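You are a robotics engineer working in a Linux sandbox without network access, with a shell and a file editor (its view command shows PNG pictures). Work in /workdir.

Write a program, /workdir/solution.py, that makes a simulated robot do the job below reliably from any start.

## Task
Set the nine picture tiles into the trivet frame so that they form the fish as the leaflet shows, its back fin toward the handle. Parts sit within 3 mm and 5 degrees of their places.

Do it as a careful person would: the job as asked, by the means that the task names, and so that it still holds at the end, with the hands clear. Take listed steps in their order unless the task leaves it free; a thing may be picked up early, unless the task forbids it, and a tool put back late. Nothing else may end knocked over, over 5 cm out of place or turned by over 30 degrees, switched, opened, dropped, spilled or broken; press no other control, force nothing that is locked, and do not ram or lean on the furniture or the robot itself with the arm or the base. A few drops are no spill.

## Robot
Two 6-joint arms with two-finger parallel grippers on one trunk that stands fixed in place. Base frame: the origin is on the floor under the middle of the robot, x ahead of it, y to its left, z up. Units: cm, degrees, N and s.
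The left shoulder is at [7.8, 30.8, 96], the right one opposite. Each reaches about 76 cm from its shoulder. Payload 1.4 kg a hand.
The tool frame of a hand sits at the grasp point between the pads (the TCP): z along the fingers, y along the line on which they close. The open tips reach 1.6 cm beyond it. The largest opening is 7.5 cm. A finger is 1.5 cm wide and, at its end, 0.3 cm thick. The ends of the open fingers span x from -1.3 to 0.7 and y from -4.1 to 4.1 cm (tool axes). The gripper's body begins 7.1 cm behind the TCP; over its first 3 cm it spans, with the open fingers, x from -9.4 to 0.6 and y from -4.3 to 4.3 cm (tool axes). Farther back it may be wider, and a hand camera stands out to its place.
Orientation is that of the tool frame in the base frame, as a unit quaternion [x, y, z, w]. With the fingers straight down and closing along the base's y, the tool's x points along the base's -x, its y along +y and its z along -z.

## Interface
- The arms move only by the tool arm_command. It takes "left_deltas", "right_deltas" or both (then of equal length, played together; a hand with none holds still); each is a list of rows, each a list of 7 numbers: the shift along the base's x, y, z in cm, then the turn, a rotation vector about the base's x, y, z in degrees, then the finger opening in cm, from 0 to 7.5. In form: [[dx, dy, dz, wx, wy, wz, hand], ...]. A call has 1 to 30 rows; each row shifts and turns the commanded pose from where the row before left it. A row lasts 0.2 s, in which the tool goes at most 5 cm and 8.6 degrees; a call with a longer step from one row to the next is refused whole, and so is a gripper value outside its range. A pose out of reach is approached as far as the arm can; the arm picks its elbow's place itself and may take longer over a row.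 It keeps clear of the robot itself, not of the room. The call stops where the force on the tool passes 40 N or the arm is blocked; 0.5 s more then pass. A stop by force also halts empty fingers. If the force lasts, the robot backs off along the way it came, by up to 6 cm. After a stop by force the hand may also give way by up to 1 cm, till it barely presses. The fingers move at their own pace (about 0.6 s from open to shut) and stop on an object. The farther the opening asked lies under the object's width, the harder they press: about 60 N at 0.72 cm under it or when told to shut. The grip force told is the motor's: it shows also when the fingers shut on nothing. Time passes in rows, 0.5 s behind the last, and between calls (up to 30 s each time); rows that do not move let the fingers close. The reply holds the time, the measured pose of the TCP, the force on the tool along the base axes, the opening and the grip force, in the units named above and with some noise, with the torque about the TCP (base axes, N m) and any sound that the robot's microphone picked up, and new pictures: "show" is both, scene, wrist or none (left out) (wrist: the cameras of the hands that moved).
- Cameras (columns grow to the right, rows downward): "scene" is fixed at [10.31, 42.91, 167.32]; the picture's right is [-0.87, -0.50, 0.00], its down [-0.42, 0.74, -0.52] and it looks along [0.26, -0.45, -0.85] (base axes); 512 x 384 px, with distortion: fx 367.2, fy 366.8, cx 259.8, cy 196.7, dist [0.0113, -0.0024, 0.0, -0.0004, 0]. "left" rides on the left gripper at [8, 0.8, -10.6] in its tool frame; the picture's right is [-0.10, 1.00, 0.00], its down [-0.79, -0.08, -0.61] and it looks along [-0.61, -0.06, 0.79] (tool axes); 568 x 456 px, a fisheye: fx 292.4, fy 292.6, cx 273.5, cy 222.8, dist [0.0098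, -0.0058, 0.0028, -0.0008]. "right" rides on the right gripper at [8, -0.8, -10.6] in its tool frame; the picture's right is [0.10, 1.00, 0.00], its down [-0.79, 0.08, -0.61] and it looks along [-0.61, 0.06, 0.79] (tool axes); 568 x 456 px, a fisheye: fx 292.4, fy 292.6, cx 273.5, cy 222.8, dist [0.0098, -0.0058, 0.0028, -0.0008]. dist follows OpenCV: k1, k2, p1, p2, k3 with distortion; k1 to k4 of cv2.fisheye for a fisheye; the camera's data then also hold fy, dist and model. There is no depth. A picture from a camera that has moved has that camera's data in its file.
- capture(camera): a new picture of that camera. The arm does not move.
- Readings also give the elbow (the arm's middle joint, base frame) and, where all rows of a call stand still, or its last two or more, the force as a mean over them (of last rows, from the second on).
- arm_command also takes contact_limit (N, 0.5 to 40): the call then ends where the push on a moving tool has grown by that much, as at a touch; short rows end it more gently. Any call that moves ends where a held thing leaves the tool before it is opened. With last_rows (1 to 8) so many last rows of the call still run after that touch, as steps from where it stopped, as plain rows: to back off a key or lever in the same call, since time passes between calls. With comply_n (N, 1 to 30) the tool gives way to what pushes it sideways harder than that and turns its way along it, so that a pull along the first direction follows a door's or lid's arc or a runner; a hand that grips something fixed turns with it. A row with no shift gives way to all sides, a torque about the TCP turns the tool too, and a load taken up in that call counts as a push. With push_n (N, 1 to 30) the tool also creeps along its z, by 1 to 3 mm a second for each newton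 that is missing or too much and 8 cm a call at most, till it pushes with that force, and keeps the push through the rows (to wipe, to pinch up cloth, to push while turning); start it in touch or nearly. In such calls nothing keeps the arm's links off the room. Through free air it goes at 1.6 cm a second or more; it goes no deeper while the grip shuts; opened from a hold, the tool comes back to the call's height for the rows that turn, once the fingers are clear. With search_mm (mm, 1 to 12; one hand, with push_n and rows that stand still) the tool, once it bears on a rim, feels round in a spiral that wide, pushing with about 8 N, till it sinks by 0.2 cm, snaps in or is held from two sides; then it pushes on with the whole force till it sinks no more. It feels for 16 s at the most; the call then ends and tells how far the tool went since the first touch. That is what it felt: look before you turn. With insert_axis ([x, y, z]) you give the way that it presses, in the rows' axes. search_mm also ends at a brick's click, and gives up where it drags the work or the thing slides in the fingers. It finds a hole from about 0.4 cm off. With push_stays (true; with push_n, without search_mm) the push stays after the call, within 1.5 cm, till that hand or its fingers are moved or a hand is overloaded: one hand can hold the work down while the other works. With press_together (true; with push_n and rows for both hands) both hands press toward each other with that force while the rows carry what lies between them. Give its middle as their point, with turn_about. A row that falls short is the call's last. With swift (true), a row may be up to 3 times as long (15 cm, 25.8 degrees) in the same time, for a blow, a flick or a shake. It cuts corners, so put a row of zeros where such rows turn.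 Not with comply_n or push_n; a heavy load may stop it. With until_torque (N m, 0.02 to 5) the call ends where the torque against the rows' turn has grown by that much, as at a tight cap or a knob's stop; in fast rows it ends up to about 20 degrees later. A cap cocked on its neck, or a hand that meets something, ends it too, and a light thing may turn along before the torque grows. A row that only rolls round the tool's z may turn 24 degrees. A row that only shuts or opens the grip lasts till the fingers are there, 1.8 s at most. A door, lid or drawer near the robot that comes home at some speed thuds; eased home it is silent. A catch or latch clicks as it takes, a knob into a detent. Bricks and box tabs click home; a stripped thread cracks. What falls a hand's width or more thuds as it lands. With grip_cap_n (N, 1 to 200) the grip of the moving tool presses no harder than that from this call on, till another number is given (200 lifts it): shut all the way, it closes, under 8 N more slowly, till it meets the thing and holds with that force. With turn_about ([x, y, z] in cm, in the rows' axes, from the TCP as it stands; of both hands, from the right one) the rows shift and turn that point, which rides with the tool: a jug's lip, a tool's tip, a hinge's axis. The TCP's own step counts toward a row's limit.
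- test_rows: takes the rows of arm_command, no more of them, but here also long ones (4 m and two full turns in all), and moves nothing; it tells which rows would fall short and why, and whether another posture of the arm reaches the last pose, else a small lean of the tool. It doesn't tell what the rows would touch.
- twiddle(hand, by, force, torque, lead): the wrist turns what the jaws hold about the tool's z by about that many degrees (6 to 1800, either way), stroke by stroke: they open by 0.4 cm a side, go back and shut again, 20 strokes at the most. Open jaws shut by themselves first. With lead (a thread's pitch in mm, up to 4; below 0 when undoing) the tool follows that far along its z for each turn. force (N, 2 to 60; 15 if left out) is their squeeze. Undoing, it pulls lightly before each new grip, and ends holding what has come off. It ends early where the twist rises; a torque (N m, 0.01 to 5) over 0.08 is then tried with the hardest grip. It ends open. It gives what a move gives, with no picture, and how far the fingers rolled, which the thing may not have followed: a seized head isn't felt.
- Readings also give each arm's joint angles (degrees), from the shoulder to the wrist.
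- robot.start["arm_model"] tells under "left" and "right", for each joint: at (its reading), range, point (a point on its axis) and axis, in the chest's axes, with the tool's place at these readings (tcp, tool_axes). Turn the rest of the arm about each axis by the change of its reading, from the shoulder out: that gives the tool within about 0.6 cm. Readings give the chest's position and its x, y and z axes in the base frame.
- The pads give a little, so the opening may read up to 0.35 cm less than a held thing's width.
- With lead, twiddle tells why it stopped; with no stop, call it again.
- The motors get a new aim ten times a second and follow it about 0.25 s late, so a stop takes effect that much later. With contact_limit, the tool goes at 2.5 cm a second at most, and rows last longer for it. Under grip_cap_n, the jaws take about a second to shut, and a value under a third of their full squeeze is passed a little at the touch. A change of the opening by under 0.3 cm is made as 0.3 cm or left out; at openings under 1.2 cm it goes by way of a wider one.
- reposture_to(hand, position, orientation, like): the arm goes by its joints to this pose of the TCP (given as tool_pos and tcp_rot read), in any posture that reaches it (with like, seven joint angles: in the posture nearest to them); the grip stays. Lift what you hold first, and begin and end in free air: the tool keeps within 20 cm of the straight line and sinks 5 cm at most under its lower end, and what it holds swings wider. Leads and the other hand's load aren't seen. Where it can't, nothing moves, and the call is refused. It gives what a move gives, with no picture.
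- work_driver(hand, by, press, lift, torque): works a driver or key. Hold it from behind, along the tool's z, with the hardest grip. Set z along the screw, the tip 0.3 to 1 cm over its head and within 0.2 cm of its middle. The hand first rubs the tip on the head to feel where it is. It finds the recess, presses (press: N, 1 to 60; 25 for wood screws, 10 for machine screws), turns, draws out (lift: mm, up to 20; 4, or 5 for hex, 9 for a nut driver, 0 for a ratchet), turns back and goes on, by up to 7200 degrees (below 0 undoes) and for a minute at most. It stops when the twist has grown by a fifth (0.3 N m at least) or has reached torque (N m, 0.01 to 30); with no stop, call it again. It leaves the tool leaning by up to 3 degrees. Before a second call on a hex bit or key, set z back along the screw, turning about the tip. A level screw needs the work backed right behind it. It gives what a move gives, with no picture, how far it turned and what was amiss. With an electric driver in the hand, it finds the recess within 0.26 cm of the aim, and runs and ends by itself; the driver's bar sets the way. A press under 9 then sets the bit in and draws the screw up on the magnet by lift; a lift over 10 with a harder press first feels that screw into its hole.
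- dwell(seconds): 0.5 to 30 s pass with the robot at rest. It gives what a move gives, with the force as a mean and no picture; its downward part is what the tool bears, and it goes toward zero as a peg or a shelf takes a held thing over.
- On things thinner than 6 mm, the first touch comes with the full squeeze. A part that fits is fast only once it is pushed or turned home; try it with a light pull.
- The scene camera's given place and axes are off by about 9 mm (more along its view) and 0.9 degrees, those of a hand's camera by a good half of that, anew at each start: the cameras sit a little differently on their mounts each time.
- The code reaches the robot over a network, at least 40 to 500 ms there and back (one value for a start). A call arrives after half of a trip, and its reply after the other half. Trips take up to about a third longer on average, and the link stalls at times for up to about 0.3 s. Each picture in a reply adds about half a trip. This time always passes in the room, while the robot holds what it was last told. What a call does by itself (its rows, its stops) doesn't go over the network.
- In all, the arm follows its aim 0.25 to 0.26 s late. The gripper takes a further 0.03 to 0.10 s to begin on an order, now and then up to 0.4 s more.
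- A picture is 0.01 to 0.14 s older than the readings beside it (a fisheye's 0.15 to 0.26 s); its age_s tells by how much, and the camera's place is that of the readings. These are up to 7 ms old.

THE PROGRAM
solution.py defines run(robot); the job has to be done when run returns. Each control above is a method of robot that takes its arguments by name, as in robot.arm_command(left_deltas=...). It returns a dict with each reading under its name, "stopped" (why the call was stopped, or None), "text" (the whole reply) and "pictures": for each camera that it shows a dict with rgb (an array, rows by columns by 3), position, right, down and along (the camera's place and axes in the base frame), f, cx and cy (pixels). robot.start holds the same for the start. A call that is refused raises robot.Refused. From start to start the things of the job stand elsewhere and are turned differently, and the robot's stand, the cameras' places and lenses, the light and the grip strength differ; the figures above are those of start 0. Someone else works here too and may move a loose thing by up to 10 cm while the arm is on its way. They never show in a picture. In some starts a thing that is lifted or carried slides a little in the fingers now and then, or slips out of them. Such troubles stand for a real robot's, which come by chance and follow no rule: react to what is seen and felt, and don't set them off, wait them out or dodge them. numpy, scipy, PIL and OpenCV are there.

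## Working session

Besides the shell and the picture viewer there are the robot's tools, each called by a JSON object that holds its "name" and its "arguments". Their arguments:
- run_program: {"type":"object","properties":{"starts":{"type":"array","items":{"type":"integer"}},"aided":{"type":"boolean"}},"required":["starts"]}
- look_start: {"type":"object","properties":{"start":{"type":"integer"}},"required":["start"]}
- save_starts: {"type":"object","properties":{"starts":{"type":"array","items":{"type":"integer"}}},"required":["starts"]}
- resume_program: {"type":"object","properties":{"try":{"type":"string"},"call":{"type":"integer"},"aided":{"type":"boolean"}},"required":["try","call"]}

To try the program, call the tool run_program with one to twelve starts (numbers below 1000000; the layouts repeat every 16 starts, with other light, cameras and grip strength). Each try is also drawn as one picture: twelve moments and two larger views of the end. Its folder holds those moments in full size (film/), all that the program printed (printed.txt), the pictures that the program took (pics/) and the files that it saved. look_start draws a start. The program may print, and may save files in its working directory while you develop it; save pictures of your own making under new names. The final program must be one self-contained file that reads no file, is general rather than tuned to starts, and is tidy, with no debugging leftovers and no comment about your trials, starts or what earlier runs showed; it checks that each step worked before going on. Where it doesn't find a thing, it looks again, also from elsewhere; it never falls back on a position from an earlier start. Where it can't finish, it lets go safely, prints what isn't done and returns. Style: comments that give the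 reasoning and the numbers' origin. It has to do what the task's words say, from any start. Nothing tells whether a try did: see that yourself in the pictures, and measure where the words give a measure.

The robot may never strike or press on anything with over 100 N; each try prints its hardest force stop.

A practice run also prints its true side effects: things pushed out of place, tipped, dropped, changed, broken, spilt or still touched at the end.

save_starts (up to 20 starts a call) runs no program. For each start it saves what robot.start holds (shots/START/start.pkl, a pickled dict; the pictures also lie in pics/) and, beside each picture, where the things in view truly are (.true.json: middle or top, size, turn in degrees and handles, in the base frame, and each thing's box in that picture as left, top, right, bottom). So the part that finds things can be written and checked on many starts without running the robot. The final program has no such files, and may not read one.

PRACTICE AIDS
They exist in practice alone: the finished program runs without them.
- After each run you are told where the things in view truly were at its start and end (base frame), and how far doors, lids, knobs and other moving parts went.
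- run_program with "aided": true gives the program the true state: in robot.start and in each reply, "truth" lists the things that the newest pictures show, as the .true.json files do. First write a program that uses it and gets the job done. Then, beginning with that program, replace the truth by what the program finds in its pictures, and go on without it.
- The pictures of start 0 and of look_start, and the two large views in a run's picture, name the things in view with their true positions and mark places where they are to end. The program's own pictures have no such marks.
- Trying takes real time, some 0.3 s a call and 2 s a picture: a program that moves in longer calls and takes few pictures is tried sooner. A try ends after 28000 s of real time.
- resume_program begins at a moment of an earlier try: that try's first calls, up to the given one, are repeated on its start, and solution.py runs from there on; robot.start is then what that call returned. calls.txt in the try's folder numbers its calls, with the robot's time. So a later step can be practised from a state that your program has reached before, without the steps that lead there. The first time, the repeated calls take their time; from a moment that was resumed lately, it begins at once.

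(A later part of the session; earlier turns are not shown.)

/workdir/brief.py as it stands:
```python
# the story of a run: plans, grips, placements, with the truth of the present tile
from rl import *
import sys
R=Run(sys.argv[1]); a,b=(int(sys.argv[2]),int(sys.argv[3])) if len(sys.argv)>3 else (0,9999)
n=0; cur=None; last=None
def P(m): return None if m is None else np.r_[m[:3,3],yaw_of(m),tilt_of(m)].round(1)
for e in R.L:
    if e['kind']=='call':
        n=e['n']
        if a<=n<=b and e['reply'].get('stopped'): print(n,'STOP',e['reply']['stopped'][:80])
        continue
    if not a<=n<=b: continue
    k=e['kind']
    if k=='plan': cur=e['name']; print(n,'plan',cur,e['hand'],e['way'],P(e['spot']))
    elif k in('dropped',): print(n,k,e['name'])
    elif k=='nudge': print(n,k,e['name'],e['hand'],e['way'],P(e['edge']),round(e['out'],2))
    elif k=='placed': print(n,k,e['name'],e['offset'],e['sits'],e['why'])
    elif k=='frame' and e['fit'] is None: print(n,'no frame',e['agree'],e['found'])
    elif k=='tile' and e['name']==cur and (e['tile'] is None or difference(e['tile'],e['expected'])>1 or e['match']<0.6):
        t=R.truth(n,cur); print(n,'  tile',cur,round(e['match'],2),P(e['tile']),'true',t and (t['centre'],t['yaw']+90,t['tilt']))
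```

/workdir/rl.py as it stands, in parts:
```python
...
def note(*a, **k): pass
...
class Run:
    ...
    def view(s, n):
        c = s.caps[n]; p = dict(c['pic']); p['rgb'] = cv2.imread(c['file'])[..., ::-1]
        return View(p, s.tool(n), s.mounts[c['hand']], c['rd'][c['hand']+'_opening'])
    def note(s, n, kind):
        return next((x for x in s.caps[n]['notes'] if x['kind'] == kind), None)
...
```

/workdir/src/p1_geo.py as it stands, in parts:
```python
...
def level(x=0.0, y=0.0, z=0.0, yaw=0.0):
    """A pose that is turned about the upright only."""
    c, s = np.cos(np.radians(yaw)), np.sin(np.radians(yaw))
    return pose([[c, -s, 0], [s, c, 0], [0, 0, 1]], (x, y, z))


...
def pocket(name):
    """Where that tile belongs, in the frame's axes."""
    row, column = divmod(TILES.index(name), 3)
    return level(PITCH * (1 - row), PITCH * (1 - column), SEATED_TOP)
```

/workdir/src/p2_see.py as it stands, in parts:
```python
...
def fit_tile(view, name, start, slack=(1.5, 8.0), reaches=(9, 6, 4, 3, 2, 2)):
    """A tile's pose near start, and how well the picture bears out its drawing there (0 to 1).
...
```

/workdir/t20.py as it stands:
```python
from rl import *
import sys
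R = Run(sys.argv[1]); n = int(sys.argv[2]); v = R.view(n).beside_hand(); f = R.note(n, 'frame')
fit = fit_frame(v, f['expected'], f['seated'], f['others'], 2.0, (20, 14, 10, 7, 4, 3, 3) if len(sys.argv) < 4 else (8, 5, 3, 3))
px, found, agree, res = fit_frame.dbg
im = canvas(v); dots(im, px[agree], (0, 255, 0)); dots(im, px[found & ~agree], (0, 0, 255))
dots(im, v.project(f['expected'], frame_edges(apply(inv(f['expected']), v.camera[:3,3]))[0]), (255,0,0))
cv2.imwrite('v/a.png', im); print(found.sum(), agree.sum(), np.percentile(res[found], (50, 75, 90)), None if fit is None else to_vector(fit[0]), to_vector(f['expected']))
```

```bash
cd /workdir && cp -r src v/src_021 && export OMP_NUM_THREADS=1 OPENBLAS_NUM_THREADS=1; for s in 8 13 0; do echo == $s; python brief.py runs/021_start$s | head -n -9; done
```

```text
== 8
22 plan teal right (90, 0, 0.0) [ 41.9 -16.   76.5 -45.    0. ]
42 plan teal left (0, 30, 0.0) None
82 placed teal [-0.11 -0.06  0.02 -0.29  0.47  0.13] True [ 0.05  0.14 14.7 ]
82 plan yellow left (0, 35, 1.2) None
99 STOP stopped in row 10 (left hand): the held thing left the tool; the commanded pose 
103   tile yellow 0.92 [58.5  4.9 79.5 -0.1  0.2] true ([57.1, 2.8, 78.2], -2.0, 0)
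103 plan yellow left (0, 35, 0.0) None
136 placed yellow [ 0.04 -0.05  0.01  0.04  0.02  0.39] True [ 0.01  0.07 14.37]
136 plan blue left (0, 0, 0.0) [41.9 14.  76.5 45.   0. ]
156 plan blue right (0, 25, 1.2) None
187 placed blue [-0.03  0.04 -0.   -0.33  0.43  1.15] True [ 0.03  0.13 15.81]
187 plan pink right (90, 20, 0.0) [ 39.9  12.   76.5 -45.    0. ]
210 plan pink left (0, 20, 0.0) None
245 placed pink [ 0.08 -0.04 -0.    0.32  0.46 -0.02] True [ 0.03  0.1  15.05]
245 plan orange right (0, 25, 0.0) None
281 placed orange [-0.04 -0.03  0.04  0.24  0.35  0.25] True [ 0.06  0.05 14.81]
281 plan green right (180, 35, 0.0) [ 49.9 -28.   76.5 150.    0. ]
300 plan green right (270, 0, 0.0) None
350 placed green [ 0.01  0.   -0.15 -0.18 -0.82  0.85] True [-0.11  0.11 15.92]
350 plan purple left (0, 10, 0.0) None
365 STOP stopped in row 20 (left hand): the held thing left the tool; the commanded pose 
369   tile purple 0.92 [ 46.8   2.3  78.3 -14.3   7.9] true ([45.4, 0.7, 77.3], -16.0, 7)
369 plan purple right (90, 30, 1.2) None
402   tile purple 0.97 [47.5  3.8 78.1  0.6  6.6] true ([45.9, 2.0, 77.0], 0.0, 6)
402 placed purple [ 0.03 -0.03  0.39 -4.12 -1.72 -1.28] False [ 0.63  0.75 16.24]
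406   tile purple 0.92 [47.   3.8 78.2  1.2  6.7] true ([45.9, 2.0, 77.0], 0.0, 6)
406 placed purple [-0.17 -0.23  0.29 -5.72  0.66  0.57] False [ 0.55  0.4  15.89]
406 nudge purple left (0, 20, 0.0) [ -0.1  -2.4   0.  -90.    0. ] 0.39
422 placed purple [-0.15  0.01  0.05  0.21  0.94  0.46] True [ 0.1   0.15 16.17]
422 plan red left (0, 15, 0.0) None
458 placed red [-0.15  0.08  0.03  0.36  0.06 -0.13] True [ 0.04  0.15 15.29]
458 plan grey right (0, 15, 0.0) None
494 placed grey [-0.18  0.1   0.03  0.27 -0.33 -0.33] True [ 0.05  0.19 15.67]
== 13
22 plan teal right (90, 0, 0.0) [ 45.6 -17.7  76.5 -45.    0. ]
41 plan teal left (0, 35, 0.0) None
45   tile teal 0.84 [ 46.4 -17.5  77.7 -44.4   1.4] true ([45.1, -17.3, 75.7], -44.0, 0)
74 placed teal [-0.08  0.02  0.   -0.47  0.08 -0.12] True [ 0.02  0.12 15.57]
74 plan yellow left (180, 40, 0.0) [ 45.6 -17.7  76.5 105.    0. ]
95 plan yellow right (0, 30, 0.0) None
128 placed yellow [-0.06  0.05  0.02 -0.36  0.1  -0.14] True [ 0.04  0.06 16.45]
128 plan blue left (0, 10, 0.0) [47.6 10.3 76.5 45.   0. ]
149 plan blue right (0, 25, 1.2) None
154   tile blue 0.06 None true ([53.9, 13.5, 75.7], 46.0, 0)
158   tile blue 0.83 [55.  13.7 76.8 45.   1.5] true ([53.9, 13.5, 75.7], 46.0, 0)
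158 plan blue left (270, 40, 0.0) [ 45.6 -17.7  76.5  45.    0. ]
170   tile blue 0.53 [55.3 13.6 77.  45.4  0.9] true ([53.9, 13.5, 75.7], 46.0, 0)
178 plan blue right (0, 25, 0.0) None
228 placed blue [-0.05  0.04  0.   -0.74  0.26  0.18] True [ 0.05  0.11 16.55]
228 plan pink right (0, 25, 0.0) None
267 placed pink [ 0.19 -0.03 -0.15  0.3  -0.45  0.02] True [-0.12  0.08 16.66]
267 plan orange right (90, 25, 0.0) None
303 placed orange [-0.    0.05 -0.02  0.19 -0.41  0.28] True [ 0.    0.06 16.82]
303 plan green right (0, 25, 0.0) None
341 placed green [-0.07  0.    0.07  0.33 -0.17  0.23] True [ 0.09  0.04 17.02]
341 plan purple right (270, 15, 0.0) [ 55.6 -27.7  76.5  60.    0. ]
359 plan purple right (0, 20, 0.0) None
389 placed purple [ 0.07 -0.01 -0.19 -0.64 -0.33  0.12] True [-0.15  0.18 16.92]
389 plan red left (0, 20, 0.0) None
451 placed red [-0.14  0.12 -0.05 -0.07 -0.71 -0.29] True [-0.02  0.21 16.23]
451 plan grey right (90, 5, 0.0) None
522 placed grey [-0.    0.04  0.02 -1.56  0.12  0.42] True [ 0.09  0.09 17.34]
== 0
22 plan teal right (90, 20, 0.0) None
60 placed teal [-0.01 -0.09  0.1  -0.2  -0.29 -0.7 ] True [ 0.12  0.07 15.32]
60 plan yellow left (0, 25, 0.0) [39.2  7.2 76.5  0.   0. ]
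84 plan yellow right (0, 15, 0.0) None
88   tile yellow 0.94 [33.  13.6 77.  -0.7  0.8] true ([33.5, 13.4, 75.7], -1.0, 0)
88 plan yellow right (90, 15, 0.0) None
117 placed yellow [-0.08  0.13  0.03 -1.27 -0.55  0.4 ] True [ 0.11  0.21 15.44]
117 plan blue left (0, 45, 1.2) [  35.2    7.2   76.5 -105.     0. ]
154 plan blue right (90, 5, 0.0) None
191 placed blue [ 0.04 -0.03 -0.07  1.17 -0.3  -0.09] True [-0.01  0.08 16.05]
191 plan pink right (180, 0, 0.0) [  41.2  -28.8   76.5 -150.     0. ]
210 plan pink right (90, 10, 0.0) None
255 placed pink [ 0.07  0.05 -0.02 -0.93 -0.45 -0.12] True [ 0.04  0.09 15.79]
255 plan orange left (0, 0, 0.0) [37.2  7.2 76.5 60.   0. ]
279 plan orange right (90, 0, 0.0) None
313 placed orange [-0.   -0.05  0.17 -0.63 -1.2  -0.22] True [ 0.25  0.08 15.73]
313 plan green right (0, 15, 0.0) None
349 placed green [-0.02  0.1  -0.01  0.01  0.88 -0.36] True [ 0.02  0.12 15.58]
349 plan purple right (180, 0, 0.0) [ 35.2 -22.8  76.5 180.    0. ]
372 plan purple right (90, 0, 0.0) None
408 placed purple [ 0.05  0.01 -0.06 -0.27 -0.82 -0.79] True [-0.01  0.1  15.95]
408 plan red left (270, 15, 0.0) None
437 placed red [-0.4  -1.67 -1.3  -1.48 -1.63  0.59] False [-1.17  0.72 13.47]
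441   tile red 0.95 [40.3 -8.  78.  -0.4  2.5] true ([40.9, -8.0, 76.7], 0.0, 0)
441 placed red [-0.08 -0.01  0.31 -0.36  2.33 -0.15] True [ 0.42  0.1  16.44]
441 plan grey right (90, 0, 0.0) None
444   tile grey 0.92 [ 44.6 -38.6  76.8 145.5   5.1] true ([45.3, -37.8, 75.7], 145.0, 0)
444 no frame 0 0
447 no frame 0 0
451 no frame 0 0
477 placed grey [ 0.1  -0.05  0.18 -2.72 -0.34 -0.05] True [ 0.3   0.12 16.25]
481 placed teal [ 0.08  0.04  0.04  0.25  0.21 -0.11] True [ 0.06  0.12 30.44]
481 placed yellow [-0.22  0.02  0.36  0.37 -0.24  0.22] True [ 0.38  0.13 29.27]
481 placed blue [ 0.11  0.04 -0.    0.07  0.41  0.06] True [ 0.02  0.12 29.  ]
```

View /workdir/runs/021_start8/film.png

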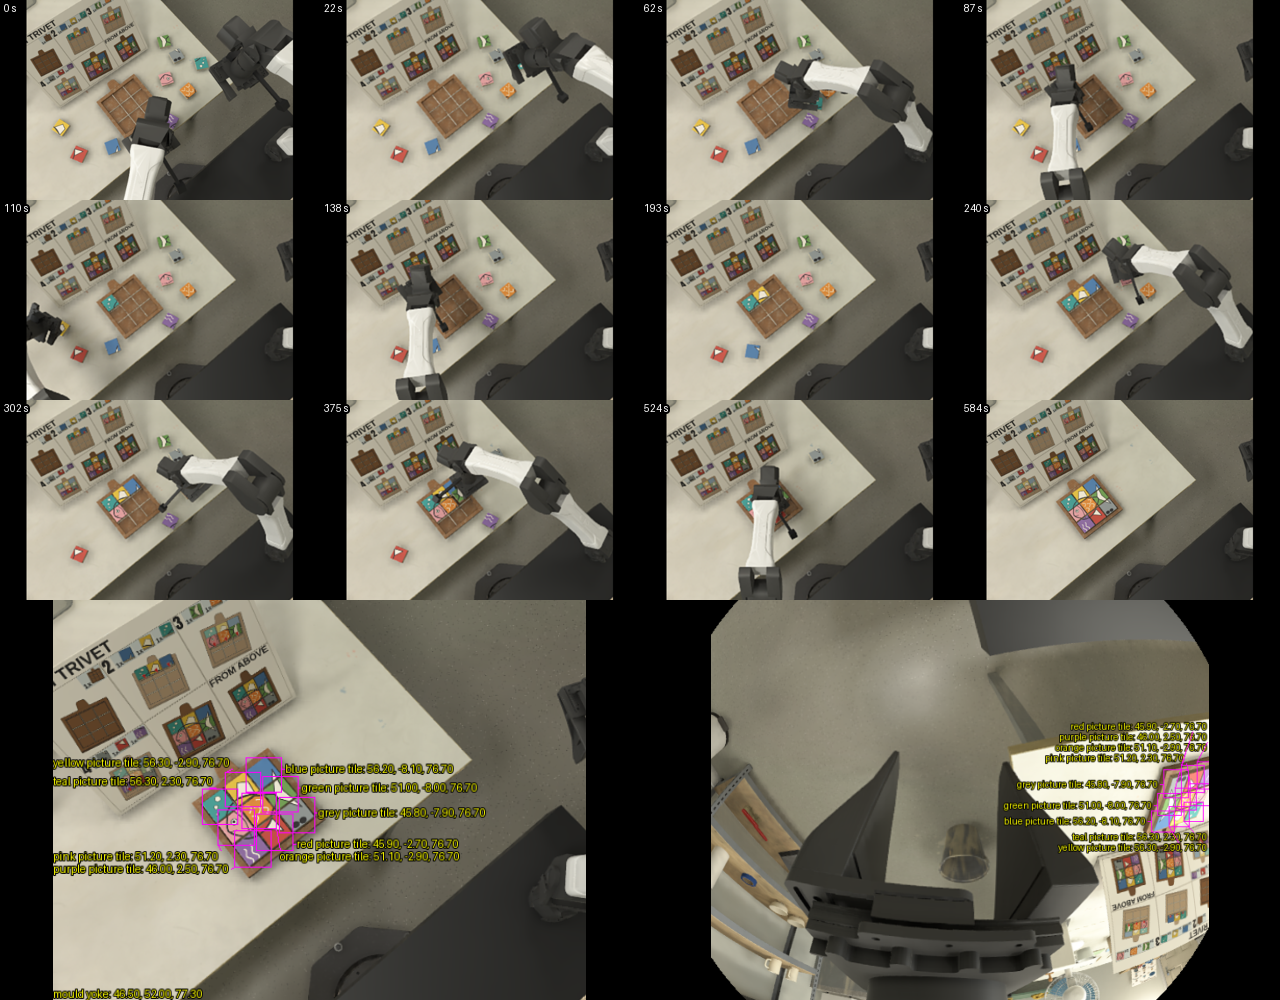

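```bash
cd /workdir && export OMP_NUM_THREADS=1 OPENBLAS_NUM_THREADS=1; python show.py runs/021_start13 402 522 | grep -v "tile " | cut -c1-170 | awk '/capture/{next} {print}' | head -120; python t20.py runs/021_start0 437
```

```text
402 l t498.8 2 [0. 0. 0. 0. 0. 0.] 4.1 -> [39.66 26.33 76.94] op 4.72 49.7 F [-1.4 -0.4  0.5] 
    gripped red miss=[ 0.1  -0.2   0.02  0.31  0.18  0.03] opening=4.72
403 l t499.8 2 [ 0.09 -0.01  4.35  0.   -0.   -0.  ] 4.1 -> [39.5  26.36 80.83] op 4.72 49.7 F [ 0.2 -0.9 -1.9] 
404 l t502.2 9 [  6.08 -29.13   0.09   2.63  -2.09  36.19] 4.1 -> [45.76 -2.59 81.1 ] op 4.72 50.4 F [-5.   6.2 -0.9] 
    frame  expected=[52.15 -3.13 75.   -0.55] agree=163 found=177
407 l t504.6 1 [ 0.08  0.03 -0.55 -1.08  0.94  0.36] 4.1 -> [45.85 -2.69 80.69] op 4.72 49.5 F [ 3.3 -3.8 -0.6] 
408 l t505.4 1 [ 0.06  0.12 -0.23 -0.63  0.22  0.02] 4.1 -> [45.91 -2.51 80.21] op 4.72 50.5 F [ 1.4 -1.6 -0.3] 
    frame  expected=[52.41 -2.89 75.84 -0.  ] agree=150 found=162
411 l t507.9 2 [ 0.07  0.04 -0.6   0.3   0.24  0.68] 4.1 -> [46.08 -2.6  79.86] op 4.72 49.9 F [-2.4  1.8 -0.7] 
412 l t508.8 1 [-0.05  0.11 -0.37  0.2   0.15  0.26] 4.1 -> [46.08 -2.51 79.65] op 4.72 50.1 F [-3.7  2.1  0.4] 
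413 l t509.6 1 [-0.05  0.05 -0.23  0.22  0.15  0.1 ] 4.1 -> [46.06 -2.53 79.62] op 4.72 49.9 F [0.3 0.3 0. ] 
414 l t510.4 1 [-0.04  0.06 -0.21  0.21  0.15  0.18] 4.1 -> [45.92 -2.32 79.13] op 4.72 50.1 F [ 0.1 -0.7  0.4] 
415 l t511.2 1 [ 0.06 -0.09  0.14 -0.08 -0.09 -0.03] 4.1 -> [45.85 -2.58 79.19] op 4.72 50.1 F [-5.5  6.4  0.2] 
416 l t512.1 1 [ 0.11  0.1   0.1  -0.1  -0.09  0.13] 4.1 -> [46.08 -2.39 79.29] op 4.72 49.9 F [-0.9 -0.3  0.2] 
    frame  expected=[52.53 -2.79 75.85  0.14] agree=141 found=150
    over red offset=[ 0.12  0.02  0.93  0.65 -0.01  0.73] height=1.01
419 l t514.3 1 [-0.08 -0.    0.04 -0.48  0.02 -0.49] 4.1 -> [45.94 -2.34 79.  ] op 4.72 50.4 F [ 5.5 -5.1 -0.7] 
420 l t515.1 1 [ 0.01 -0.04  0.26 -0.19  0.1  -0.29] 4.1 -> [45.96 -2.25 79.14] op 4.72 49.7 F [-1.4  0.7 -1.2] 
421 l t516.0 1 [ 0.   -0.1   0.16 -0.29 -0.23 -0.14] 4.1 -> [45.95 -2.36 79.14] op 4.72 49.9 F [-1.5  1.1 -0.9] 
422 l t516.8 1 [ 0.01 -0.02  0.16 -0.06 -0.05 -0.02] 4.1 -> [45.98 -2.3  79.24] op 4.72 50.1 F [-1.4  2.1 -2. ] 
423 l t517.6 1 [-0.01 -0.07  0.09 -0.05 -0.15 -0.1 ] 4.1 -> [45.91 -2.36 79.26] op 4.72 50.5 F [ 0.2 -0.2 -1. ] 
    frame  expected=[52.54 -2.74 75.85  0.35] agree=143 found=151
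    over red offset=[-0.07  0.16  0.92 -0.12  0.51 -0.04] height=0.99
426 l t520.0 1 [ 0.05 -0.11  0.08  0.09 -0.36  0.02] 4.1 -> [45.95 -2.44 79.42] op 4.72 50.4 F [ 0.3 -0.4 -0.9] 
427 l t520.8 1 [ 0.03 -0.06 -0.02  0.24 -0.11  0.04] 4.1 -> [45.9  -2.51 79.39] op 4.72 49.7 F [ 0.2 -0.5 -0.2] 
428 l t521.6 1 [ 0.06 -0.01 -0.    0.07 -0.03  0.1 ] 4.1 -> [46.04 -2.63 79.59] op 4.72 49.5 F [-3.3  2.5 -1.3] 
429 l t522.5 1 [-0.04  0.07 -0.14  0.24  0.13  0.04] 4.1 -> [46.12 -2.59 79.74] op 4.72 50.1 F [-2.2  1.5 -0.4] 
430 l t523.3 1 [-0.09  0.04 -0.25  0.15  0.12  0.11] 4.1 -> [46.12 -2.61 79.62] op 4.72 50.4 F [ 2.5 -1.1 -0.2] 
431 l t524.1 1 [-0.09  0.06 -0.16  0.24  0.22  0.04] 4.1 -> [46.   -2.5  79.52] op 4.72 50.5 F [-2.   1.8 -1.1] 
    frame  expected=[52.5  -2.87 75.88  0.14] agree=146 found=155
    over red offset=[0.11 0.13 1.21 0.41 0.19 0.43] height=1.04
434 l t526.4 1 [-0.08 -0.08 -0.1  -0.3  -0.12 -0.29] 4.1 -> [45.83 -2.54 79.13] op 4.72 49.8 F [ 6.2 -5.4 -1.4] 
435 l t527.2 1 [ 0.04 -0.05  0.18 -0.23 -0.12 -0.2 ] 4.1 -> [45.85 -2.49 79.16] op 4.72 50.1 F [-0.4  1.   0.3] 
436 l t528.0 1 [ 0.03 -0.08  0.16 -0.3  -0.2  -0.29] 4.1 -> [45.88 -2.5  79.31] op 4.72 50.1 F [ 2.3 -2.1 -1.5] 
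437 l t528.9 1 [ 0.01 -0.08  0.06 -0.    0.13 -0.09] 4.1 -> [45.94 -2.56 79.41] op 4.72 49.6 F [ 0.1  1.3 -0.1] 
438 l t529.7 1 [-0.04 -0.04 -0.01 -0.    0.21 -0.09] 4.1 -> [45.97 -2.69 79.7 ] op 4.72 50.3 F [-0.1  1.1 -0.4] 
439 l t530.5 1 [-0.06  0.06 -0.22  0.14  0.12  0.02] 4.1 -> [45.97 -2.64 79.66] op 4.72 49.4 F [-2.9  1.7  0.1] 
    frame  expected=[52.41 -2.96 75.88  0.01] agree=147 found=156
    over red offset=[ 0.09 -0.1   1.38 -0.58 -0.31 -0.56] height=1.07
442 l t532.8 1 [-0.06  0.06 -0.24  0.42  0.2   0.38] 4.1 -> [45.9  -2.66 79.37] op 4.72 50.0 F [-4.9  5.1 -1.1] 
443 l t533.6 1 [-0.03  0.04 -0.01  0.28  0.04  0.27] 4.1 -> [45.88 -2.66 79.33] op 4.72 49.6 F [-3.2  1.8 -0.8] 
444 l t534.4 1 [-0.01  0.04  0.02 -0.01 -0.12  0.07] 4.1 -> [45.83 -2.63 79.25] op 4.72 49.8 F [ 1.  -0.3 -0.4] 
    frame  expected=[52.39 -2.96 75.86 -0.04] agree=138 found=148
    over red offset=[-0.06  0.    0.93  0.08  0.51 -0.3 ] height=1.02
447 l t537.1 2 [0. 0. 0. 0. 0. 0.] 5.6 -> [45.94 -2.8  79.18] op 5.6 0.1 F [ 1.1 -0.2 -0.1] 
448 l t538.0 1 [ 0.03 -0.03  1.88  0.    0.   -0.  ] 5.6 -> [45.71 -2.68 80.81] op 5.6 0.1 F [-4.5  5.3  0.1] 
    frame  expected=[52.38 -2.99 75.    0.  ] agree=149 found=156
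    placed red offset=[-0.14  0.12 -0.05 -0.07 -0.71 -0.29] sits=True why=[-0.02  0.21 16.23]
    plan grey hand=right way=(90, 5, 0.0) spot=None
452 l t544.6 17 [-25.25  49.16  15.61  -4.62  18.49  20.02] 5.6 -> [20.65 46.51 96.72] op 5.6 0.1 F [-1.8 -0.9 -0.8] 
453 r t548.4 16 [ 26.3   10.31 -15.89   4.48  -2.51 118.82] 6.3 -> [ 47.33 -36.05  81.65] op 6.28 0.0 F [-3.8  0.3  1.3] 
456 r t551.5 5 [-0.15 -0.14 -2.41  0.53  0.23 -0.21] 6.3 -> [ 47.21 -36.15  79.27] op 6.28 0.1 F [ 2.7  0.1 -1.1] 
459 r t554.1 3 [-0.08 -0.18 -1.73 -0.03 -0.21 -0.67] 6.3 -> [ 47.22 -36.27  77.56] op 6.28 0.1 F [-0.8  0.3  0.4] 
460 r t554.9 1 [-0.06 -0.07 -0.23  0.09  0.04 -0.2 ] 6.3 -> [ 47.13 -36.37  77.4 ] op 6.28 0.0 F [0.4 0.1 0.4] 
461 r t555.7 1 [-0.    0.   -0.12  0.09  0.04 -0.2 ] 6.3 -> [ 47.12 -36.39  77.27] op 6.28 0.1 F [ 1.7 -0.4  0.6] 
464 r t558.7 2 [0. 0. 0. 0. 0. 0.] 4.1 -> [ 47.04 -36.37  77.14] op 4.72 50.1 F [-3.   1.1 -0.6] 
    gripped grey miss=[-0.05  0.09  0.09 -0.22 -0.13 -0.29] opening=4.72
465 r t559.7 2 [ 0.06 -0.    4.35  0.    0.    0.  ] 4.1 -> [ 47.05 -36.36  80.68] op 4.72 50.0 F [-2.2 -0.3 -1.5] 
466 r t560.5 1 [ 0.01 -0.    0.86  0.    0.    0.  ] 4.1 -> [ 46.96 -36.37  81.4 ] op 4.72 49.7 F [ 0.2  0.  -1.2] 
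467 r t563.0 9 [-0.77 28.5   0.09 -1.14 -1.84 -7.5 ] 4.1 -> [46.14 -7.66 82.07] op 4.72 49.8 F [-6.  -3.6 -0.8] 
    frame  expected=[52.36 -2.9  75.   -0.07] agree=130 found=131
470 r t565.6 3 [-0.35 -0.45 -1.08 -2.2   0.54 -1.24] 4.1 -> [45.93 -8.21 81.18] op 4.72 49.9 F [ 0.2 -0.4 -0.5] 
471 r t566.4 1 [-0.11  0.   -0.28 -0.44  0.19 -0.18] 4.1 -> [45.93 -8.21 80.89] op 4.72 49.5 F [-1.2 -1.8 -0.6] 
472 r t567.4 1 [-0.11  0.   -0.07  0.01 -0.17  0.15] 4.1 -> [45.76 -8.46 80.5 ] op 4.72 49.8 F [ 6.1  3.5 -0.7] 
473 r t568.2 1 [ 0.01  0.18  0.2   0.29 -0.23  0.14] 4.1 -> [45.7  -8.33 80.58] op 4.72 49.8 F [ 2.   1.  -1.2] 
    frame  expected=[51.96 -3.14 75.42 -0.48] agree=118 found=119
476 r t570.7 2 [ 0.04  0.14 -0.7  -0.45  0.19  0.77] 4.1 -> [45.79 -8.09 80.43] op 4.72 49.8 F [ 3.8  2.2 -0.3] 
477 r t571.8 2 [-0.03 -0.04 -0.6  -0.56  0.42  0.31] 4.1 -> [45.71 -8.13 79.71] op 4.72 49.6 F [-2.4 -2.2 -1.1] 
478 r t572.6 1 [ 0.03 -0.01 -0.1  -0.11  0.07  0.13] 4.1 -> [45.82 -8.1  79.69] op 4.72 49.8 F [1.1 1.2 1.4] 
479 r t573.4 1 [-0.05 -0.03 -0.09 -0.22  0.18  0.19] 4.1 -> [45.81 -8.08 79.53] op 4.72 49.7 F [ 0.7  0.3 -1.1] 
480 r t574.2 1 [-0.04 -0.04  0.03 -0.06  0.12 -0.04] 4.1 -> [45.8  -8.11 79.51] op 4.72 49.5 F [-0.4  0.2  0.4] 
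481 r t575.0 1 [-0.04 -0.02  0.04 -0.    0.07 -0.04] 4.1 -> [45.8  -8.11 79.51] op 4.72 50.2 F [-0.7 -0.6 -1.1] 
    frame  expected=[51.87 -3.   75.45 -0.37] agree=112 found=114
    over grey offset=[ 0.09 -0.02  0.87 -1.04 -0.17  0.68] height=0.73
484 r t577.2 1 [-0.06 -0.   -0.1   0.72  0.13 -0.49] 4.1 -> [45.69 -8.21 79.4 ] op 4.72 49.9 F [-2.5 -1.4 -0.9] 
485 r t578.0 1 [ 0.01  0.07 -0.03  0.77 -0.27 -0.38] 4.1 -> [45.64 -8.15 79.1 ] op 4.72 50.5 F [ 1.4  1.  -1.3] 
486 r t578.9 1 [ 0.05  0.03  0.18  0.22 -0.04 -0.14] 4.1 -> [45.62 -8.14 79.1 ] op 4.72 49.7 F [ 0.1 -0.4  0. ] 
487 r t579.7 1 [ 0.06  0.02  0.18  0.27 -0.09 -0.26] 4.1 -> [45.65 -8.11 79.2 ] op 4.72 50.0 F [ 1.4  1.1 -0.3] 
488 r t580.5 1 [ 0.04 -0.    0.11 -0.07 -0.2  -0.03] 4.1 -> [45.63 -8.11 79.2 ] op 4.72 49.7 F [ 0.6  1.1 -1.2] 
489 r t581.3 1 [ 0.05 -0.    0.11 -0.07 -0.2  -0.03] 4.1 -> [45.62 -8.1  79.23] op 4.72 49.6 F [-0.1  0.4 -1.9] 
    frame  expected=[51.88 -3.06 75.41 -0.45] agree=112 found=114
    over grey offset=[-0.15  0.13  0.46  0.45  0.25 -0.1 ] height=0.73
492 r t583.5 1 [ 0.1  -0.09  0.19 -0.31 -0.17  0.07] 4.1 -> [45.67 -8.15 79.43] op 4.72 49.5 F [-1.1 -1.5 -1.1] 
493 r t584.4 1 [ 0.07 -0.04  0.05 -0.36 -0.12  0.19] 4.1 -> [45.79 -8.16 79.83] op 4.72 50.2 F [-1.2 -1.1 -1.5] 
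494 r t585.2 1 [-0.02 -0.04 -0.23 -0.19  0.17  0.13] 4.1 -> [45.83 -8.17 79.78] op 4.72 50.4 F [ 1.6  1.4 -0.4] 
495 r t586.0 1 [-0.04 -0.03 -0.2  -0.24  0.22  0.13] 4.1 -> [45.88 -8.16 79.81] op 4.72 49.6 F [-1.3 -2.1 -0.2] 
496 r t586.8 1 [-0.08 -0.04 -0.22 -0.08  0.16 -0.21] 4.1 -> [45.87 -8.15 79.73] op 4.72 49.8 F [-0.3 -0.1 -0.2] 
497 r t587.6 1 [-0.07 -0.04 -0.16 -0.13  0.22 -0.21] 4.1 -> [45.76 -8.19 79.58] op 4.72 49.6 F [ 2.6  1.3 -0.5] 
    frame  expected=[51.93 -3.13 75.46 -0.46] agree=111 found=113
    over grey offset=[ 0.01 -0.14  1.   -1.24 -0.87 -0.47] height=0.73
500 r t589.9 1 [ 0.    0.08 -0.18  0.87  0.63  0.32] 4.1 -> [45.82 -8.15 79.36] op 4.72 50.0 F [ 3.7  3.3 -0.8] 
501 r t590.7 1 [-0.04  0.03 -0.05  0.29  0.19  0.21] 4.1 -> [45.79 -8.14 79.31] op 4.72 49.9 F [0.5 0.4 0.3] 
    frame  expected=[51.94 -3.1  75.42 -0.46] agree=113 found=115
    over grey offset=[-0.04  0.16  0.52  1.15 -0.2  -0.57] height=0.73
504 r t593.0 1 [ 0.03 -0.09  0.15 -0.8   0.14  0.41] 4.1 -> [45.76 -8.21 79.33] op 4.72 49.3 F [-3.2 -0.7 -0.7] 
505 r t593.8 1 [ 0.05 -0.04  0.14 -0.47 -0.09  0.06] 4.1 -> [45.91 -8.15 79.57] op 4.72 50.1 F [-1.2 -0.3 -0.6] 
506 r t594.6 1 [-0.06 -0.08 -0.03 -0.58  0.14  0.07] 4.1 -> [45.83 -8.33 79.43] op 4.72 49.8 F [-2.1 -1.1 -0.5] 
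507 r t595.5 1 [-0.    0.04  0.07 -0.13 -0.1   0.06] 4.1 -> [45.82 -8.35 79.52] op 4.72 49.8 F [-3.5 -2.1 -0.2] 
508 r t596.3 1 [ 0.01  0.06  0.   -0.02 -0.21  0.06] 4.1 -> [45.86 -8.21 79.5 ] op 4.72 50.3 F [-2.6 -1.6 -1. ] 
509 r t597.1 1 [-0.02 -0.04  0.02 -0.13 -0.1   0.06] 4.1 -> [45.89 -8.35 79.53] op 4.72 49.7 F [ 4.7  3.5 -1.8] 
    frame  expected=[51.94 -3.15 75.4  -0.53] agree=111 found=113
    over grey offset=[-0.03 -0.19  0.61  1.01 -0.8   0.02] height=0.73
513 r t600.5 1 [ 0.04  0.15  0.09 -0.72  0.55 -0.  ] 4.1 -> [45.91 -8.18 79.7 ] op 4.72 49.4 F [-5.7 -3.7 -0.3] 
514 r t601.3 1 [-0.09 -0.   -0.12 -0.43  0.49 -0.01] 4.1 -> [45.85 -8.21 79.45] op 4.72 49.9 F [-0.9 -1.1 -0.1] 
515 r t602.1 1 [-0.04  0.02  0.06 -0.1   0.03 -0.07] 4.1 -> [45.85 -8.11 79.47] op 4.72 49.9 F [ 0.2  0.8 -0.3] 
516 r t603.0 1 [-0.04 -0.05  0.04 -0.1   0.03 -0.07] 4.1 -> [45.81 -8.14 79.46] op 4.72 50.4 F [ 0.5  0.6 -1.3] 
    frame  expected=[51.86 -3.1  75.43 -0.4 ] agree=110 found=112
    over grey offset=[ 0.04  0.12  0.42 -0.4   1.28  0.23] height=0.73
519 r t605.6 2 [0. 0. 0. 0. 0. 0.] 5.6 -> [45.82 -8.19 79.46] op 5.6 0.2 F [-0.1 -0.3  0.7] 
520 r t606.5 1 [ 0.02  0.02  2.12 -0.    0.   -0.  ] 5.6 -> [45.59 -8.39 81.21] op 5.6 0.0 F [ 4.5  1.4 -1.3] 
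    frame  expected=[51.78 -3.09 75.   -0.31] agree=137 found=139
    placed grey offset=[-0.    0.04  0.02 -1.56  0.12  0.42] sits=True why=[ 0.09  0.09 17.34]
91 86 [0.27 0.53 0.86] [46.46 -6.58 76.93  0.08  0.58 -0.5 ] [46.03 -8.13 75.    0.    0.    0.1 ]
```

View /workdir/v/a.png

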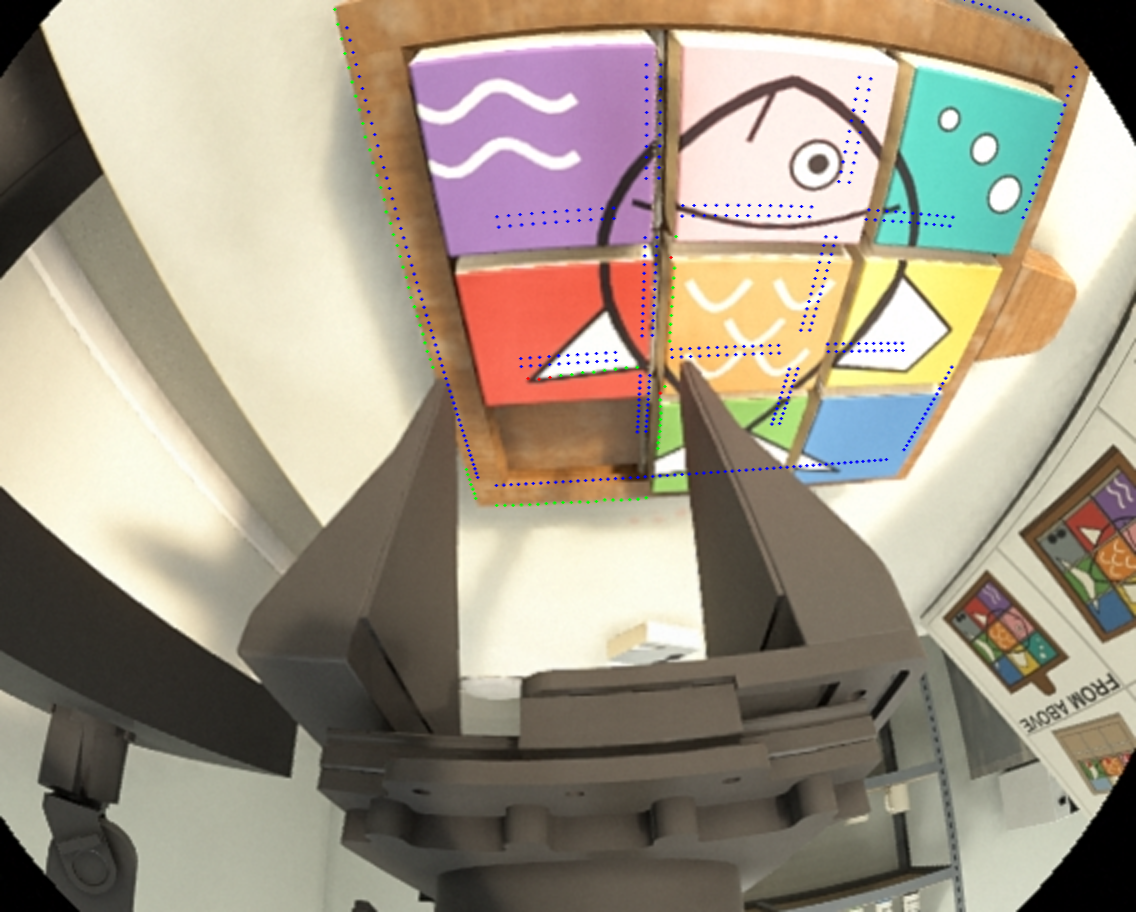

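```bash
cd /workdir && export OMP_NUM_THREADS=1 OPENBLAS_NUM_THREADS=1; cat t25.py; cat > t33.py <<'E'
from rl import *
import sys,time
for d in sys.argv[1:]:
    R=Run(d); done=0
    for n,c in R.caps.items():
        x=R.note(n,'frame')
        if not x or len(x['seated'])<3 or x['fit'] is None: continue
        if abs(x['expected'][2,3]-75)>1e-6: continue
        v=R.view(n); t0=time.process_time(); S=[];M=[]
        for name in x['seated']:
            home=x['expected']@pocket(name)
            tile,m=fit_tile(v,name,home,(1.0,2.0),(20,14,9,6,4,3,2)); M.append(m)
            if m>0.45: S.append((tile-home)[:3,3])
        f=level(*np.median(S,0))@x['expected'] if S else None
        print(d[-7:],n,len(S),'/',len(M),np.array(M).round(1),'init',(x['fit']-x['expected'])[:3,3],'tiles-fit',None if f is None else (f-x['fit'])[:3,3],'sd',np.std(S,0) if S else '', '%.2fs'%(time.process_time()-t0))
E
(python t33.py runs/021_start0 runs/021_start8 > v/o1.txt & python t33.py runs/021_start13 runs/020_start6 > v/o2.txt; wait); cat v/o1.txt v/o2.txt | cut -c1-190
```

```text
# measured offsets (over, placed) against truth
from rl import *
import sys
E = {'over': [], 'placed': []}
for d in sys.argv[1:]:
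    R = Run(d)
    for n in R.caps:
        for x in R.caps[n]['notes']:
            if x['kind'] in E and R.caps[n]['truth']:
                t, f = R.truth(n, x['name']), R.truth(n, 'frame')
                if not t or not f: continue
                F = level(*f['centre'][:2], TABLE, f['yaw'] + 90) @ level(-1.8)
                o = to_vector(inv(F @ pocket(x['name'])) @ level(*t['centre'][:2], t['centre'][2] + 0.79, t['yaw'] + 90))
                E[x['kind']].append(x['offset'] - o)
                if len(sys.argv) == 2 or abs((x['offset'] - o)[:2]).max() > 0.2: print(d[5:], n, x['kind'], x['name'], 'true', o[[0, 1, 2, 5]], t['tilt'], 'seen', x['offset'])
for k, e in E.items(): print(k, len(e), 'mean', np.mean(e, 0), 'std', np.std(e, 0), 'max', np.abs(e).max(0))
_start0 227 2 / 3 [0.5 0.9 0. ] init [-0.04  0.34  0.16] tiles-fit [-0.12  0.    0.17] sd [0.   0.01 0.08] 0.31s
_start0 255 2 / 3 [0.9 1.  0. ] init [0.15 0.06 0.21] tiles-fit [0.01 0.04 0.01] sd [0.09 0.03 0.02] 0.28s
_start0 301 2 / 4 [0.  0.7 0.9 0. ] init [-0.13 -0.2   0.12] tiles-fit [-0.07  0.01  0.05] sd [0.05 0.03 0.03] 0.46s
_start0 313 3 / 4 [0.  0.7 0.9 0.9] init [-0.04 -0.01  0.17] tiles-fit [-0.01 -0.01  0.13] sd [0.05 0.08 0.09] 0.52s
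_start0 333 3 / 5 [0.8 0.2 0.  1.  0.8] init [-0.02 -0.13  0.32] tiles-fit [ 0.19  0.16 -0.16] sd [0.07 0.09 0.04] 0.68s
_start0 349 4 / 5 [ 0.7 -0.   0.8  0.9  0.7] init [ 0.03 -0.05  0.31] tiles-fit [ 0.18  0.05 -0.1 ] sd [0.1  0.09 0.09] 0.58s
_start0 394 4 / 6 [0.8 0.9 0.  0.7 0.8 0. ] init [-0.12  0.51  0.13] tiles-fit [0.05 0.01 0.07] sd [0.12 0.07 0.1 ] 0.64s
_start0 408 4 / 6 [0.9 0.9 0.  0.9 0.8 0. ] init [ 0.01 -0.05  0.27] tiles-fit [ 0.07  0.01 -0.05] sd [0.13 0.07 0.09] 0.64s
_start0 425 6 / 7 [0.9 0.9 0.8 1.  0.9 0.  1. ] init [ 0.23 -0.33  0.73] tiles-fit [ 0.04  0.01 -0.13] sd [0.06 0.07 0.15] 0.85s
_start0 437 6 / 7 [0.9 0.9 0.7 0.9 0.7 0.  1. ] init [0.42 1.55 1.93] tiles-fit [-0.38 -1.58 -1.29] sd [0.06 0.05 0.13] 0.85s
_start0 441 2 / 7 [0.6 0.9 0.  0.3 0.1 0.  0. ] init [-0.9  -1.44  0.15] tiles-fit [ 0.29  0.09 -0.27] sd [0.46 0.03 0.37] 0.92s
_start0 456 4 / 8 [ 0.   0.9  0.9 -0.  -0.   0.8  0.9  0.3] init [0.03 0.07 0.17] tiles-fit [ 0.03  0.08 -0.13] sd [0.1  0.04 0.12] 1.16s
_start0 477 5 / 8 [ 0.   0.7  0.9 -0.  -0.   0.8  0.9  0.9] init [-0.04  0.01  0.2 ] tiles-fit [ 0.07  0.07 -0.13] sd [0.08 0.06 0.1 ] 0.95s
_start0 481 7 / 8 [0.9 0.8 0.9 0.6 0.8 0.7 0.8 0. ] init [ 0.27 -0.05  0.25] tiles-fit [0.04 0.02 0.13] sd [0.12 0.07 0.17] 0.94s
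_start0 484 7 / 7 [0.7 0.9 0.7 0.9 0.6 0.7 0.6] init [0.32 0.05 0.18] tiles-fit [ 0.03 -0.11  0.31] sd [0.07 0.09 0.16] 0.85s
_start0 487 4 / 8 [ 0.3  0.9 -0.  -0.   0.9  0.2  0.9  0.9] init [-0.37 -0.13  0.17] tiles-fit [ 0.02 -0.04 -0.05] sd [0.1  0.04 0.11] 0.93s
_start8 231 1 / 3 [-0.  -0.   0.8] init [-0.48  0.64  0.55] tiles-fit [-0.15  0.25  0.26] sd [0. 0. 0.] 0.32s
_start8 245 2 / 3 [ 0.8 -0.   0.7] init [-0.   -0.02  0.6 ] tiles-fit [-0.06  0.11  0.04] sd [0.01 0.04 0.1 ] 0.35s
_start8 263 2 / 4 [0.1 0.  0.5 0.7] init [ 0.28 -0.53  0.52] tiles-fit [ 0.68 -0.22 -0.43] sd [0.49 0.25 0.33] 0.48s
_start8 281 2 / 4 [0.  0.9 0.  0.8] init [-0.08  0.09  0.52] tiles-fit [ 0.04 -0.01  0.  ] sd [0.1  0.03 0.07] 0.49s
_start8 322 3 / 5 [0.  1.  0.7 0.  1. ] init [-0.17  0.12  0.47] tiles-fit [-0.03 -0.04  0.1 ] sd [0.02 0.06 0.01] 0.64s
_start8 350 3 / 5 [0.  1.  0.5 0.  0.9] init [0.04 0.02 0.41] tiles-fit [-0.04 -0.04  0.05] sd [0.01 0.04 0.03] 0.63s
_start8 369 5 / 6 [0.7 0.7 0.4 0.9 0.7 0.7] init [-0.07  0.15  0.31] tiles-fit [-0.12  0.15  0.13] sd [0.29 0.22 0.27] 0.72s
_start8 373 6 / 6 [0.8 1.  1.  0.6 1.  1. ] init [0.02 0.03 0.45] tiles-fit [ 0.13  0.1  -0.11] sd [0.02 0.08 0.05] 0.69s
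_start8 376 4 / 6 [0.7 1.  0.  0.2 1.  1. ] init [0.02 0.07 0.38] tiles-fit [ 0.14  0.05 -0.05] sd [0.02 0.09 0.04] 0.74s
_start8 380 3 / 6 [ 0.4  1.   0.  -0.   1.   1. ] init [ 0.04 -0.14  0.36] tiles-fit [0.17 0.08 0.01] sd [0.01 0.04 0.03] 0.73s
_start8 386 4 / 6 [0.8 1.  0.  1.  1.  0. ] init [ 0.15 -0.1   0.5 ] tiles-fit [ 0.1   0.08 -0.07] sd [0.04 0.13 0.07] 0.77s
_start8 402 4 / 6 [0.8 1.  0.  0.9 1.  0. ] init [0.09 0.08 0.33] tiles-fit [0.1  0.08 0.12] sd [0.04 0.15 0.07] 0.66s
_start8 406 3 / 6 [0.7 0.3 0.3 0.9 0.3 0.7] init [-0.29  0.19  0.47] tiles-fit [ 0.03  0.02 -0.13] sd [0.11 0.03 0.08] 0.75s
_start8 422 3 / 6 [0.7 0.3 0.3 0.9 0.4 0.7] init [0.11 0.13 0.48] tiles-fit [-0.    0.06 -0.05] sd [0.11 0.03 0.06] 0.75s
_start8 441 1 / 7 [-0.   0.4 -0.   0.4  0.   0.1  1. ] init [-0.1  -0.12  0.5 ] tiles-fit [-0.02  0.12 -0.21] sd [0. 0. 0.] 0.92s
_start8 458 3 / 7 [0.  0.9 0.  0.  0.9 0.1 0.7] init [0.03 0.12 0.52] tiles-fit [-0.01  0.03 -0.06] sd [0.05 0.1  0.08] 0.81s
_start8 479 4 / 8 [ 0.   0.   0.9  0.9  0.  -0.1  1.   0.7] init [ 0.34 -0.38  0.44] tiles-fit [ 0.02  0.11 -0.13] sd [0.15 0.08 0.09] 0.87s
_start8 494 5 / 8 [ 0.  -0.   0.9  0.9  0.   1.   1.   0.9] init [-0.07  0.03  0.42] tiles-fit [ 0.02  0.13 -0.12] sd [0.18 0.09 0.1 ] 0.98s
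_start8 497 8 / 8 [0.9 0.9 0.9 0.9 1.  1.  0.8 1. ] init [ 0.06 -0.14  0.4 ] tiles-fit [ 0.03  0.12 -0.13] sd [0.04 0.1  0.07] 0.96s
start13 247 2 / 3 [-0.   0.5  0.9] init [-0.04  0.15  0.49] tiles-fit [ 0.42 -0.14 -0.34] sd [0.48 0.18 0.31] 0.37s
start13 267 2 / 3 [0.8 0.4 0.8] init [-0.04 -0.02  0.52] tiles-fit [-0.02  0.   -0.03] sd [0.01 0.02 0.05] 0.37s
start13 288 2 / 4 [ 0.2  0.9  1.  -0. ] init [-0.08  0.25  0.47] tiles-fit [-0.05  0.04 -0.  ] sd [0.04 0.01 0.07] 0.55s
start13 303 3 / 4 [0.2 1.  1.  0.9] init [ 0.16 -0.06  0.5 ] tiles-fit [-0.04  0.01  0.04] sd [0.02 0.04 0.07] 0.56s
start13 320 3 / 5 [ 0.7 -0.   0.   0.9  0.7] init [ 0.11 -0.26  0.43] tiles-fit [0.06 0.05 0.01] sd [0.06 0.03 0.05] 0.59s
start13 341 4 / 5 [0.7 0.2 1.  0.9 1. ] init [-0.07  0.06  0.44] tiles-fit [ 0.02  0.05 -0.03] sd [0.09 0.05 0.06] 0.53s
start13 376 3 / 6 [ 0.7  0.1  0.8 -0.1  0.4  0.8] init [ 0.13 -0.05  0.36] tiles-fit [-0.02  0.01 -0.1 ] sd [0.09 0.04 0.08] 0.62s
start13 389 3 / 6 [0.8 0.  0.4 0.9 0.2 0.7] init [-0.07  0.08  0.43] tiles-fit [ 0.09 -0.04 -0.09] sd [0.16 0.11 0.11] 0.63s
start13 406 1 / 7 [ 0.   0.  -0.   0.3 -0.   0.1  0.9] init [0.26 0.24 0.84] tiles-fit [-0.06 -0.04 -0.11] sd [0. 0. 0.] 0.78s
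start13 451 2 / 7 [-0.   0.   0.  -0.   0.9  0.2  0.9] init [-0.02  0.08  0.85] tiles-fit [ 0.05  0.14 -0.11] sd [0.01 0.04 0.04] 1.02s
start13 469 4 / 8 [0.4 1.  1.  0.  0.2 0.8 0.9 0.1] init [-0.4  -0.23  0.42] tiles-fit [ 0.02 -0.02 -0.17] sd [0.01 0.13 0.08] 1.11s
start13 522 5 / 8 [ 0.   0.9  1.  -0.   0.   0.8  0.9  0.9] init [ 0.01 -0.04  0.44] tiles-fit [ 0.05  0.02 -0.14] sd [0.04 0.09 0.07] 0.99s
start13 525 8 / 8 [0.9 0.8 0.8 0.9 0.9 1.  0.8 1. ] init [0.37 0.11 0.39] tiles-fit [-0.04 -0.01 -0.03] sd [0.05 0.09 0.11] 0.93s
_start6 207 1 / 3 [-0.   0.   0.8] init [-0.05  0.05  0.4 ] tiles-fit [-0.05  0.13  0.15] sd [0. 0. 0.] 0.34s
_start6 221 2 / 3 [0.7 0.2 0.7] init [-0.   -0.01  0.39] tiles-fit [-0.01  0.01  0.02] sd [0.07 0.03 0.03] 0.34s
_start6 243 4 / 4 [0.7 0.9 0.8 0.8] init [-0.06 -0.23  0.31] tiles-fit [-0.25  0.14  0.28] sd [0.11 0.08 0.08] 0.48s
_start6 246 2 / 4 [0.3 0.9 0.1 0.5] init [-0.1  -0.06  0.23] tiles-fit [ 0.02  0.11 -0.12] sd [0.16 0.01 0.13] 0.42s
_start6 249 1 / 4 [ 0.2  0.8 -0.   0.2] init [0.1  0.05 0.24] tiles-fit [-0.23  0.11  0.06] sd [0. 0. 0.] 0.42s
_start6 256 1 / 4 [-0.   0.7 -0.  -0. ] init [0.07 0.1  0.25] tiles-fit [-0.28  0.09  0.03] sd [0. 0. 0.] 0.46s
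_start6 261 1 / 4 [0.1 0.  0.  1. ] init [-0.1   0.08  0.36] tiles-fit [ 0.17  0.12 -0.29] sd [0. 0. 0.] 0.49s
_start6 278 2 / 4 [ 0.   1.  -0.   0.8] init [-0.02  0.1   0.41] tiles-fit [ 0.05  0.13 -0.12] sd [0.15 0.05 0.16] 0.50s
_start6 320 3 / 5 [0.7 0.4 0.6 0.8 0.1] init [ 0.18 -0.11  0.49] tiles-fit [ 0.01 -0.09  0.1 ] sd [0.03 0.06 0.13] 0.65s
_start6 323 3 / 5 [0.2 0.5 0.7 0.9 0.2] init [-0.18 -0.18  0.67] tiles-fit [-0.02  0.04 -0.02] sd [0.14 0.08 0.09] 0.62s
_start6 327 2 / 5 [0.2 0.4 0.5 0.5 0.2] init [ 0.11 -0.1   0.66] tiles-fit [-0.05  0.04  0.06] sd [0.2  0.13 0.11] 0.53s
_start6 333 0 / 5 [0.  0.3 0.  0.3 0. ] init [ 0.05 -0.05  0.67] tiles-fit None sd  0.55s
_start6 339 3 / 5 [ 0.7 -0.   0.   0.9  0.8] init [0.05 0.01 0.65] tiles-fit [ 0.04 -0.   -0.02] sd [0.08 0.09 0.03] 0.58s
_start6 354 4 / 5 [0.7 0.  0.8 0.9 0.8] init [-0.09  0.09  0.65] tiles-fit [ 0.04  0.03 -0.05] sd [0.1  0.06 0.01] 0.53s
_start6 379 3 / 6 [0.  0.  0.8 0.  0.9 0.7] init [-0.26 -0.22  0.42] tiles-fit [-0.01  0.14  0.09] sd [0.02 0.06 0.03] 0.64s
_start6 396 2 / 6 [ 0.7  0.2  0.  -0.   0.   0.6] init [0.06 0.5  0.28] tiles-fit [-0.16  0.15  0.12] sd [0.02 0.12 0.17] 0.66s
_start6 409 3 / 6 [0.7 0.1 0.1 0.9 0.  0.5] init [-0.05  0.03  0.34] tiles-fit [ 0.14 -0.   -0.24] sd [0.18 0.1  0.09] 0.76s
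_start6 431 7 / 7 [0.7 0.9 0.8 0.8 0.6 0.7 0.9] init [ 0.17 -0.14  0.37] tiles-fit [-0.06  0.13  0.11] sd [0.13 0.06 0.12] 0.79s
_start6 434 2 / 7 [ 0.   0.8 -0.   0.4  0.4  0.2  0.9] init [-0.02 -0.16  0.3 ] tiles-fit [-0.16  0.11 -0.01] sd [0.15 0.02 0.09] 0.83s
_start6 451 3 / 7 [ 0.   0.8 -0.   0.2  0.9  0.4  0.9] init [-0.03 -0.06  0.33] tiles-fit [-0.15  0.14  0.02] sd [0.18 0.03 0.13] 0.82s
_start6 474 8 / 8 [0.7 0.9 0.6 0.8 0.9 0.7 1.  0.6] init [0.03 0.21 0.49] tiles-fit [-0.05  0.02  0.06] sd [0.2  0.12 0.21] 0.96s
_start6 477 5 / 8 [0.  0.9 1.  0.1 0.1 0.9 0.9 0.5] init [-0.11  0.15  0.52] tiles-fit [-0.01 -0.02 -0.05] sd [0.04 0.08 0.06] 1.00s
_start6 494 5 / 8 [0.  1.  1.  0.1 0.1 1.  0.9 0.9] init [ 0.12 -0.12  0.56] tiles-fit [ 0.02 -0.06 -0.11] sd [0.04 0.03 0.09] 1.02s
_start6 498 8 / 8 [0.9 0.8 0.8 0.8 0.7 0.8 0.8 0.8] init [ 0.04 -0.24  0.34] tiles-fit [-0.02  0.11  0.07] sd [0.2  0.13 0.2 ] 0.95s
```

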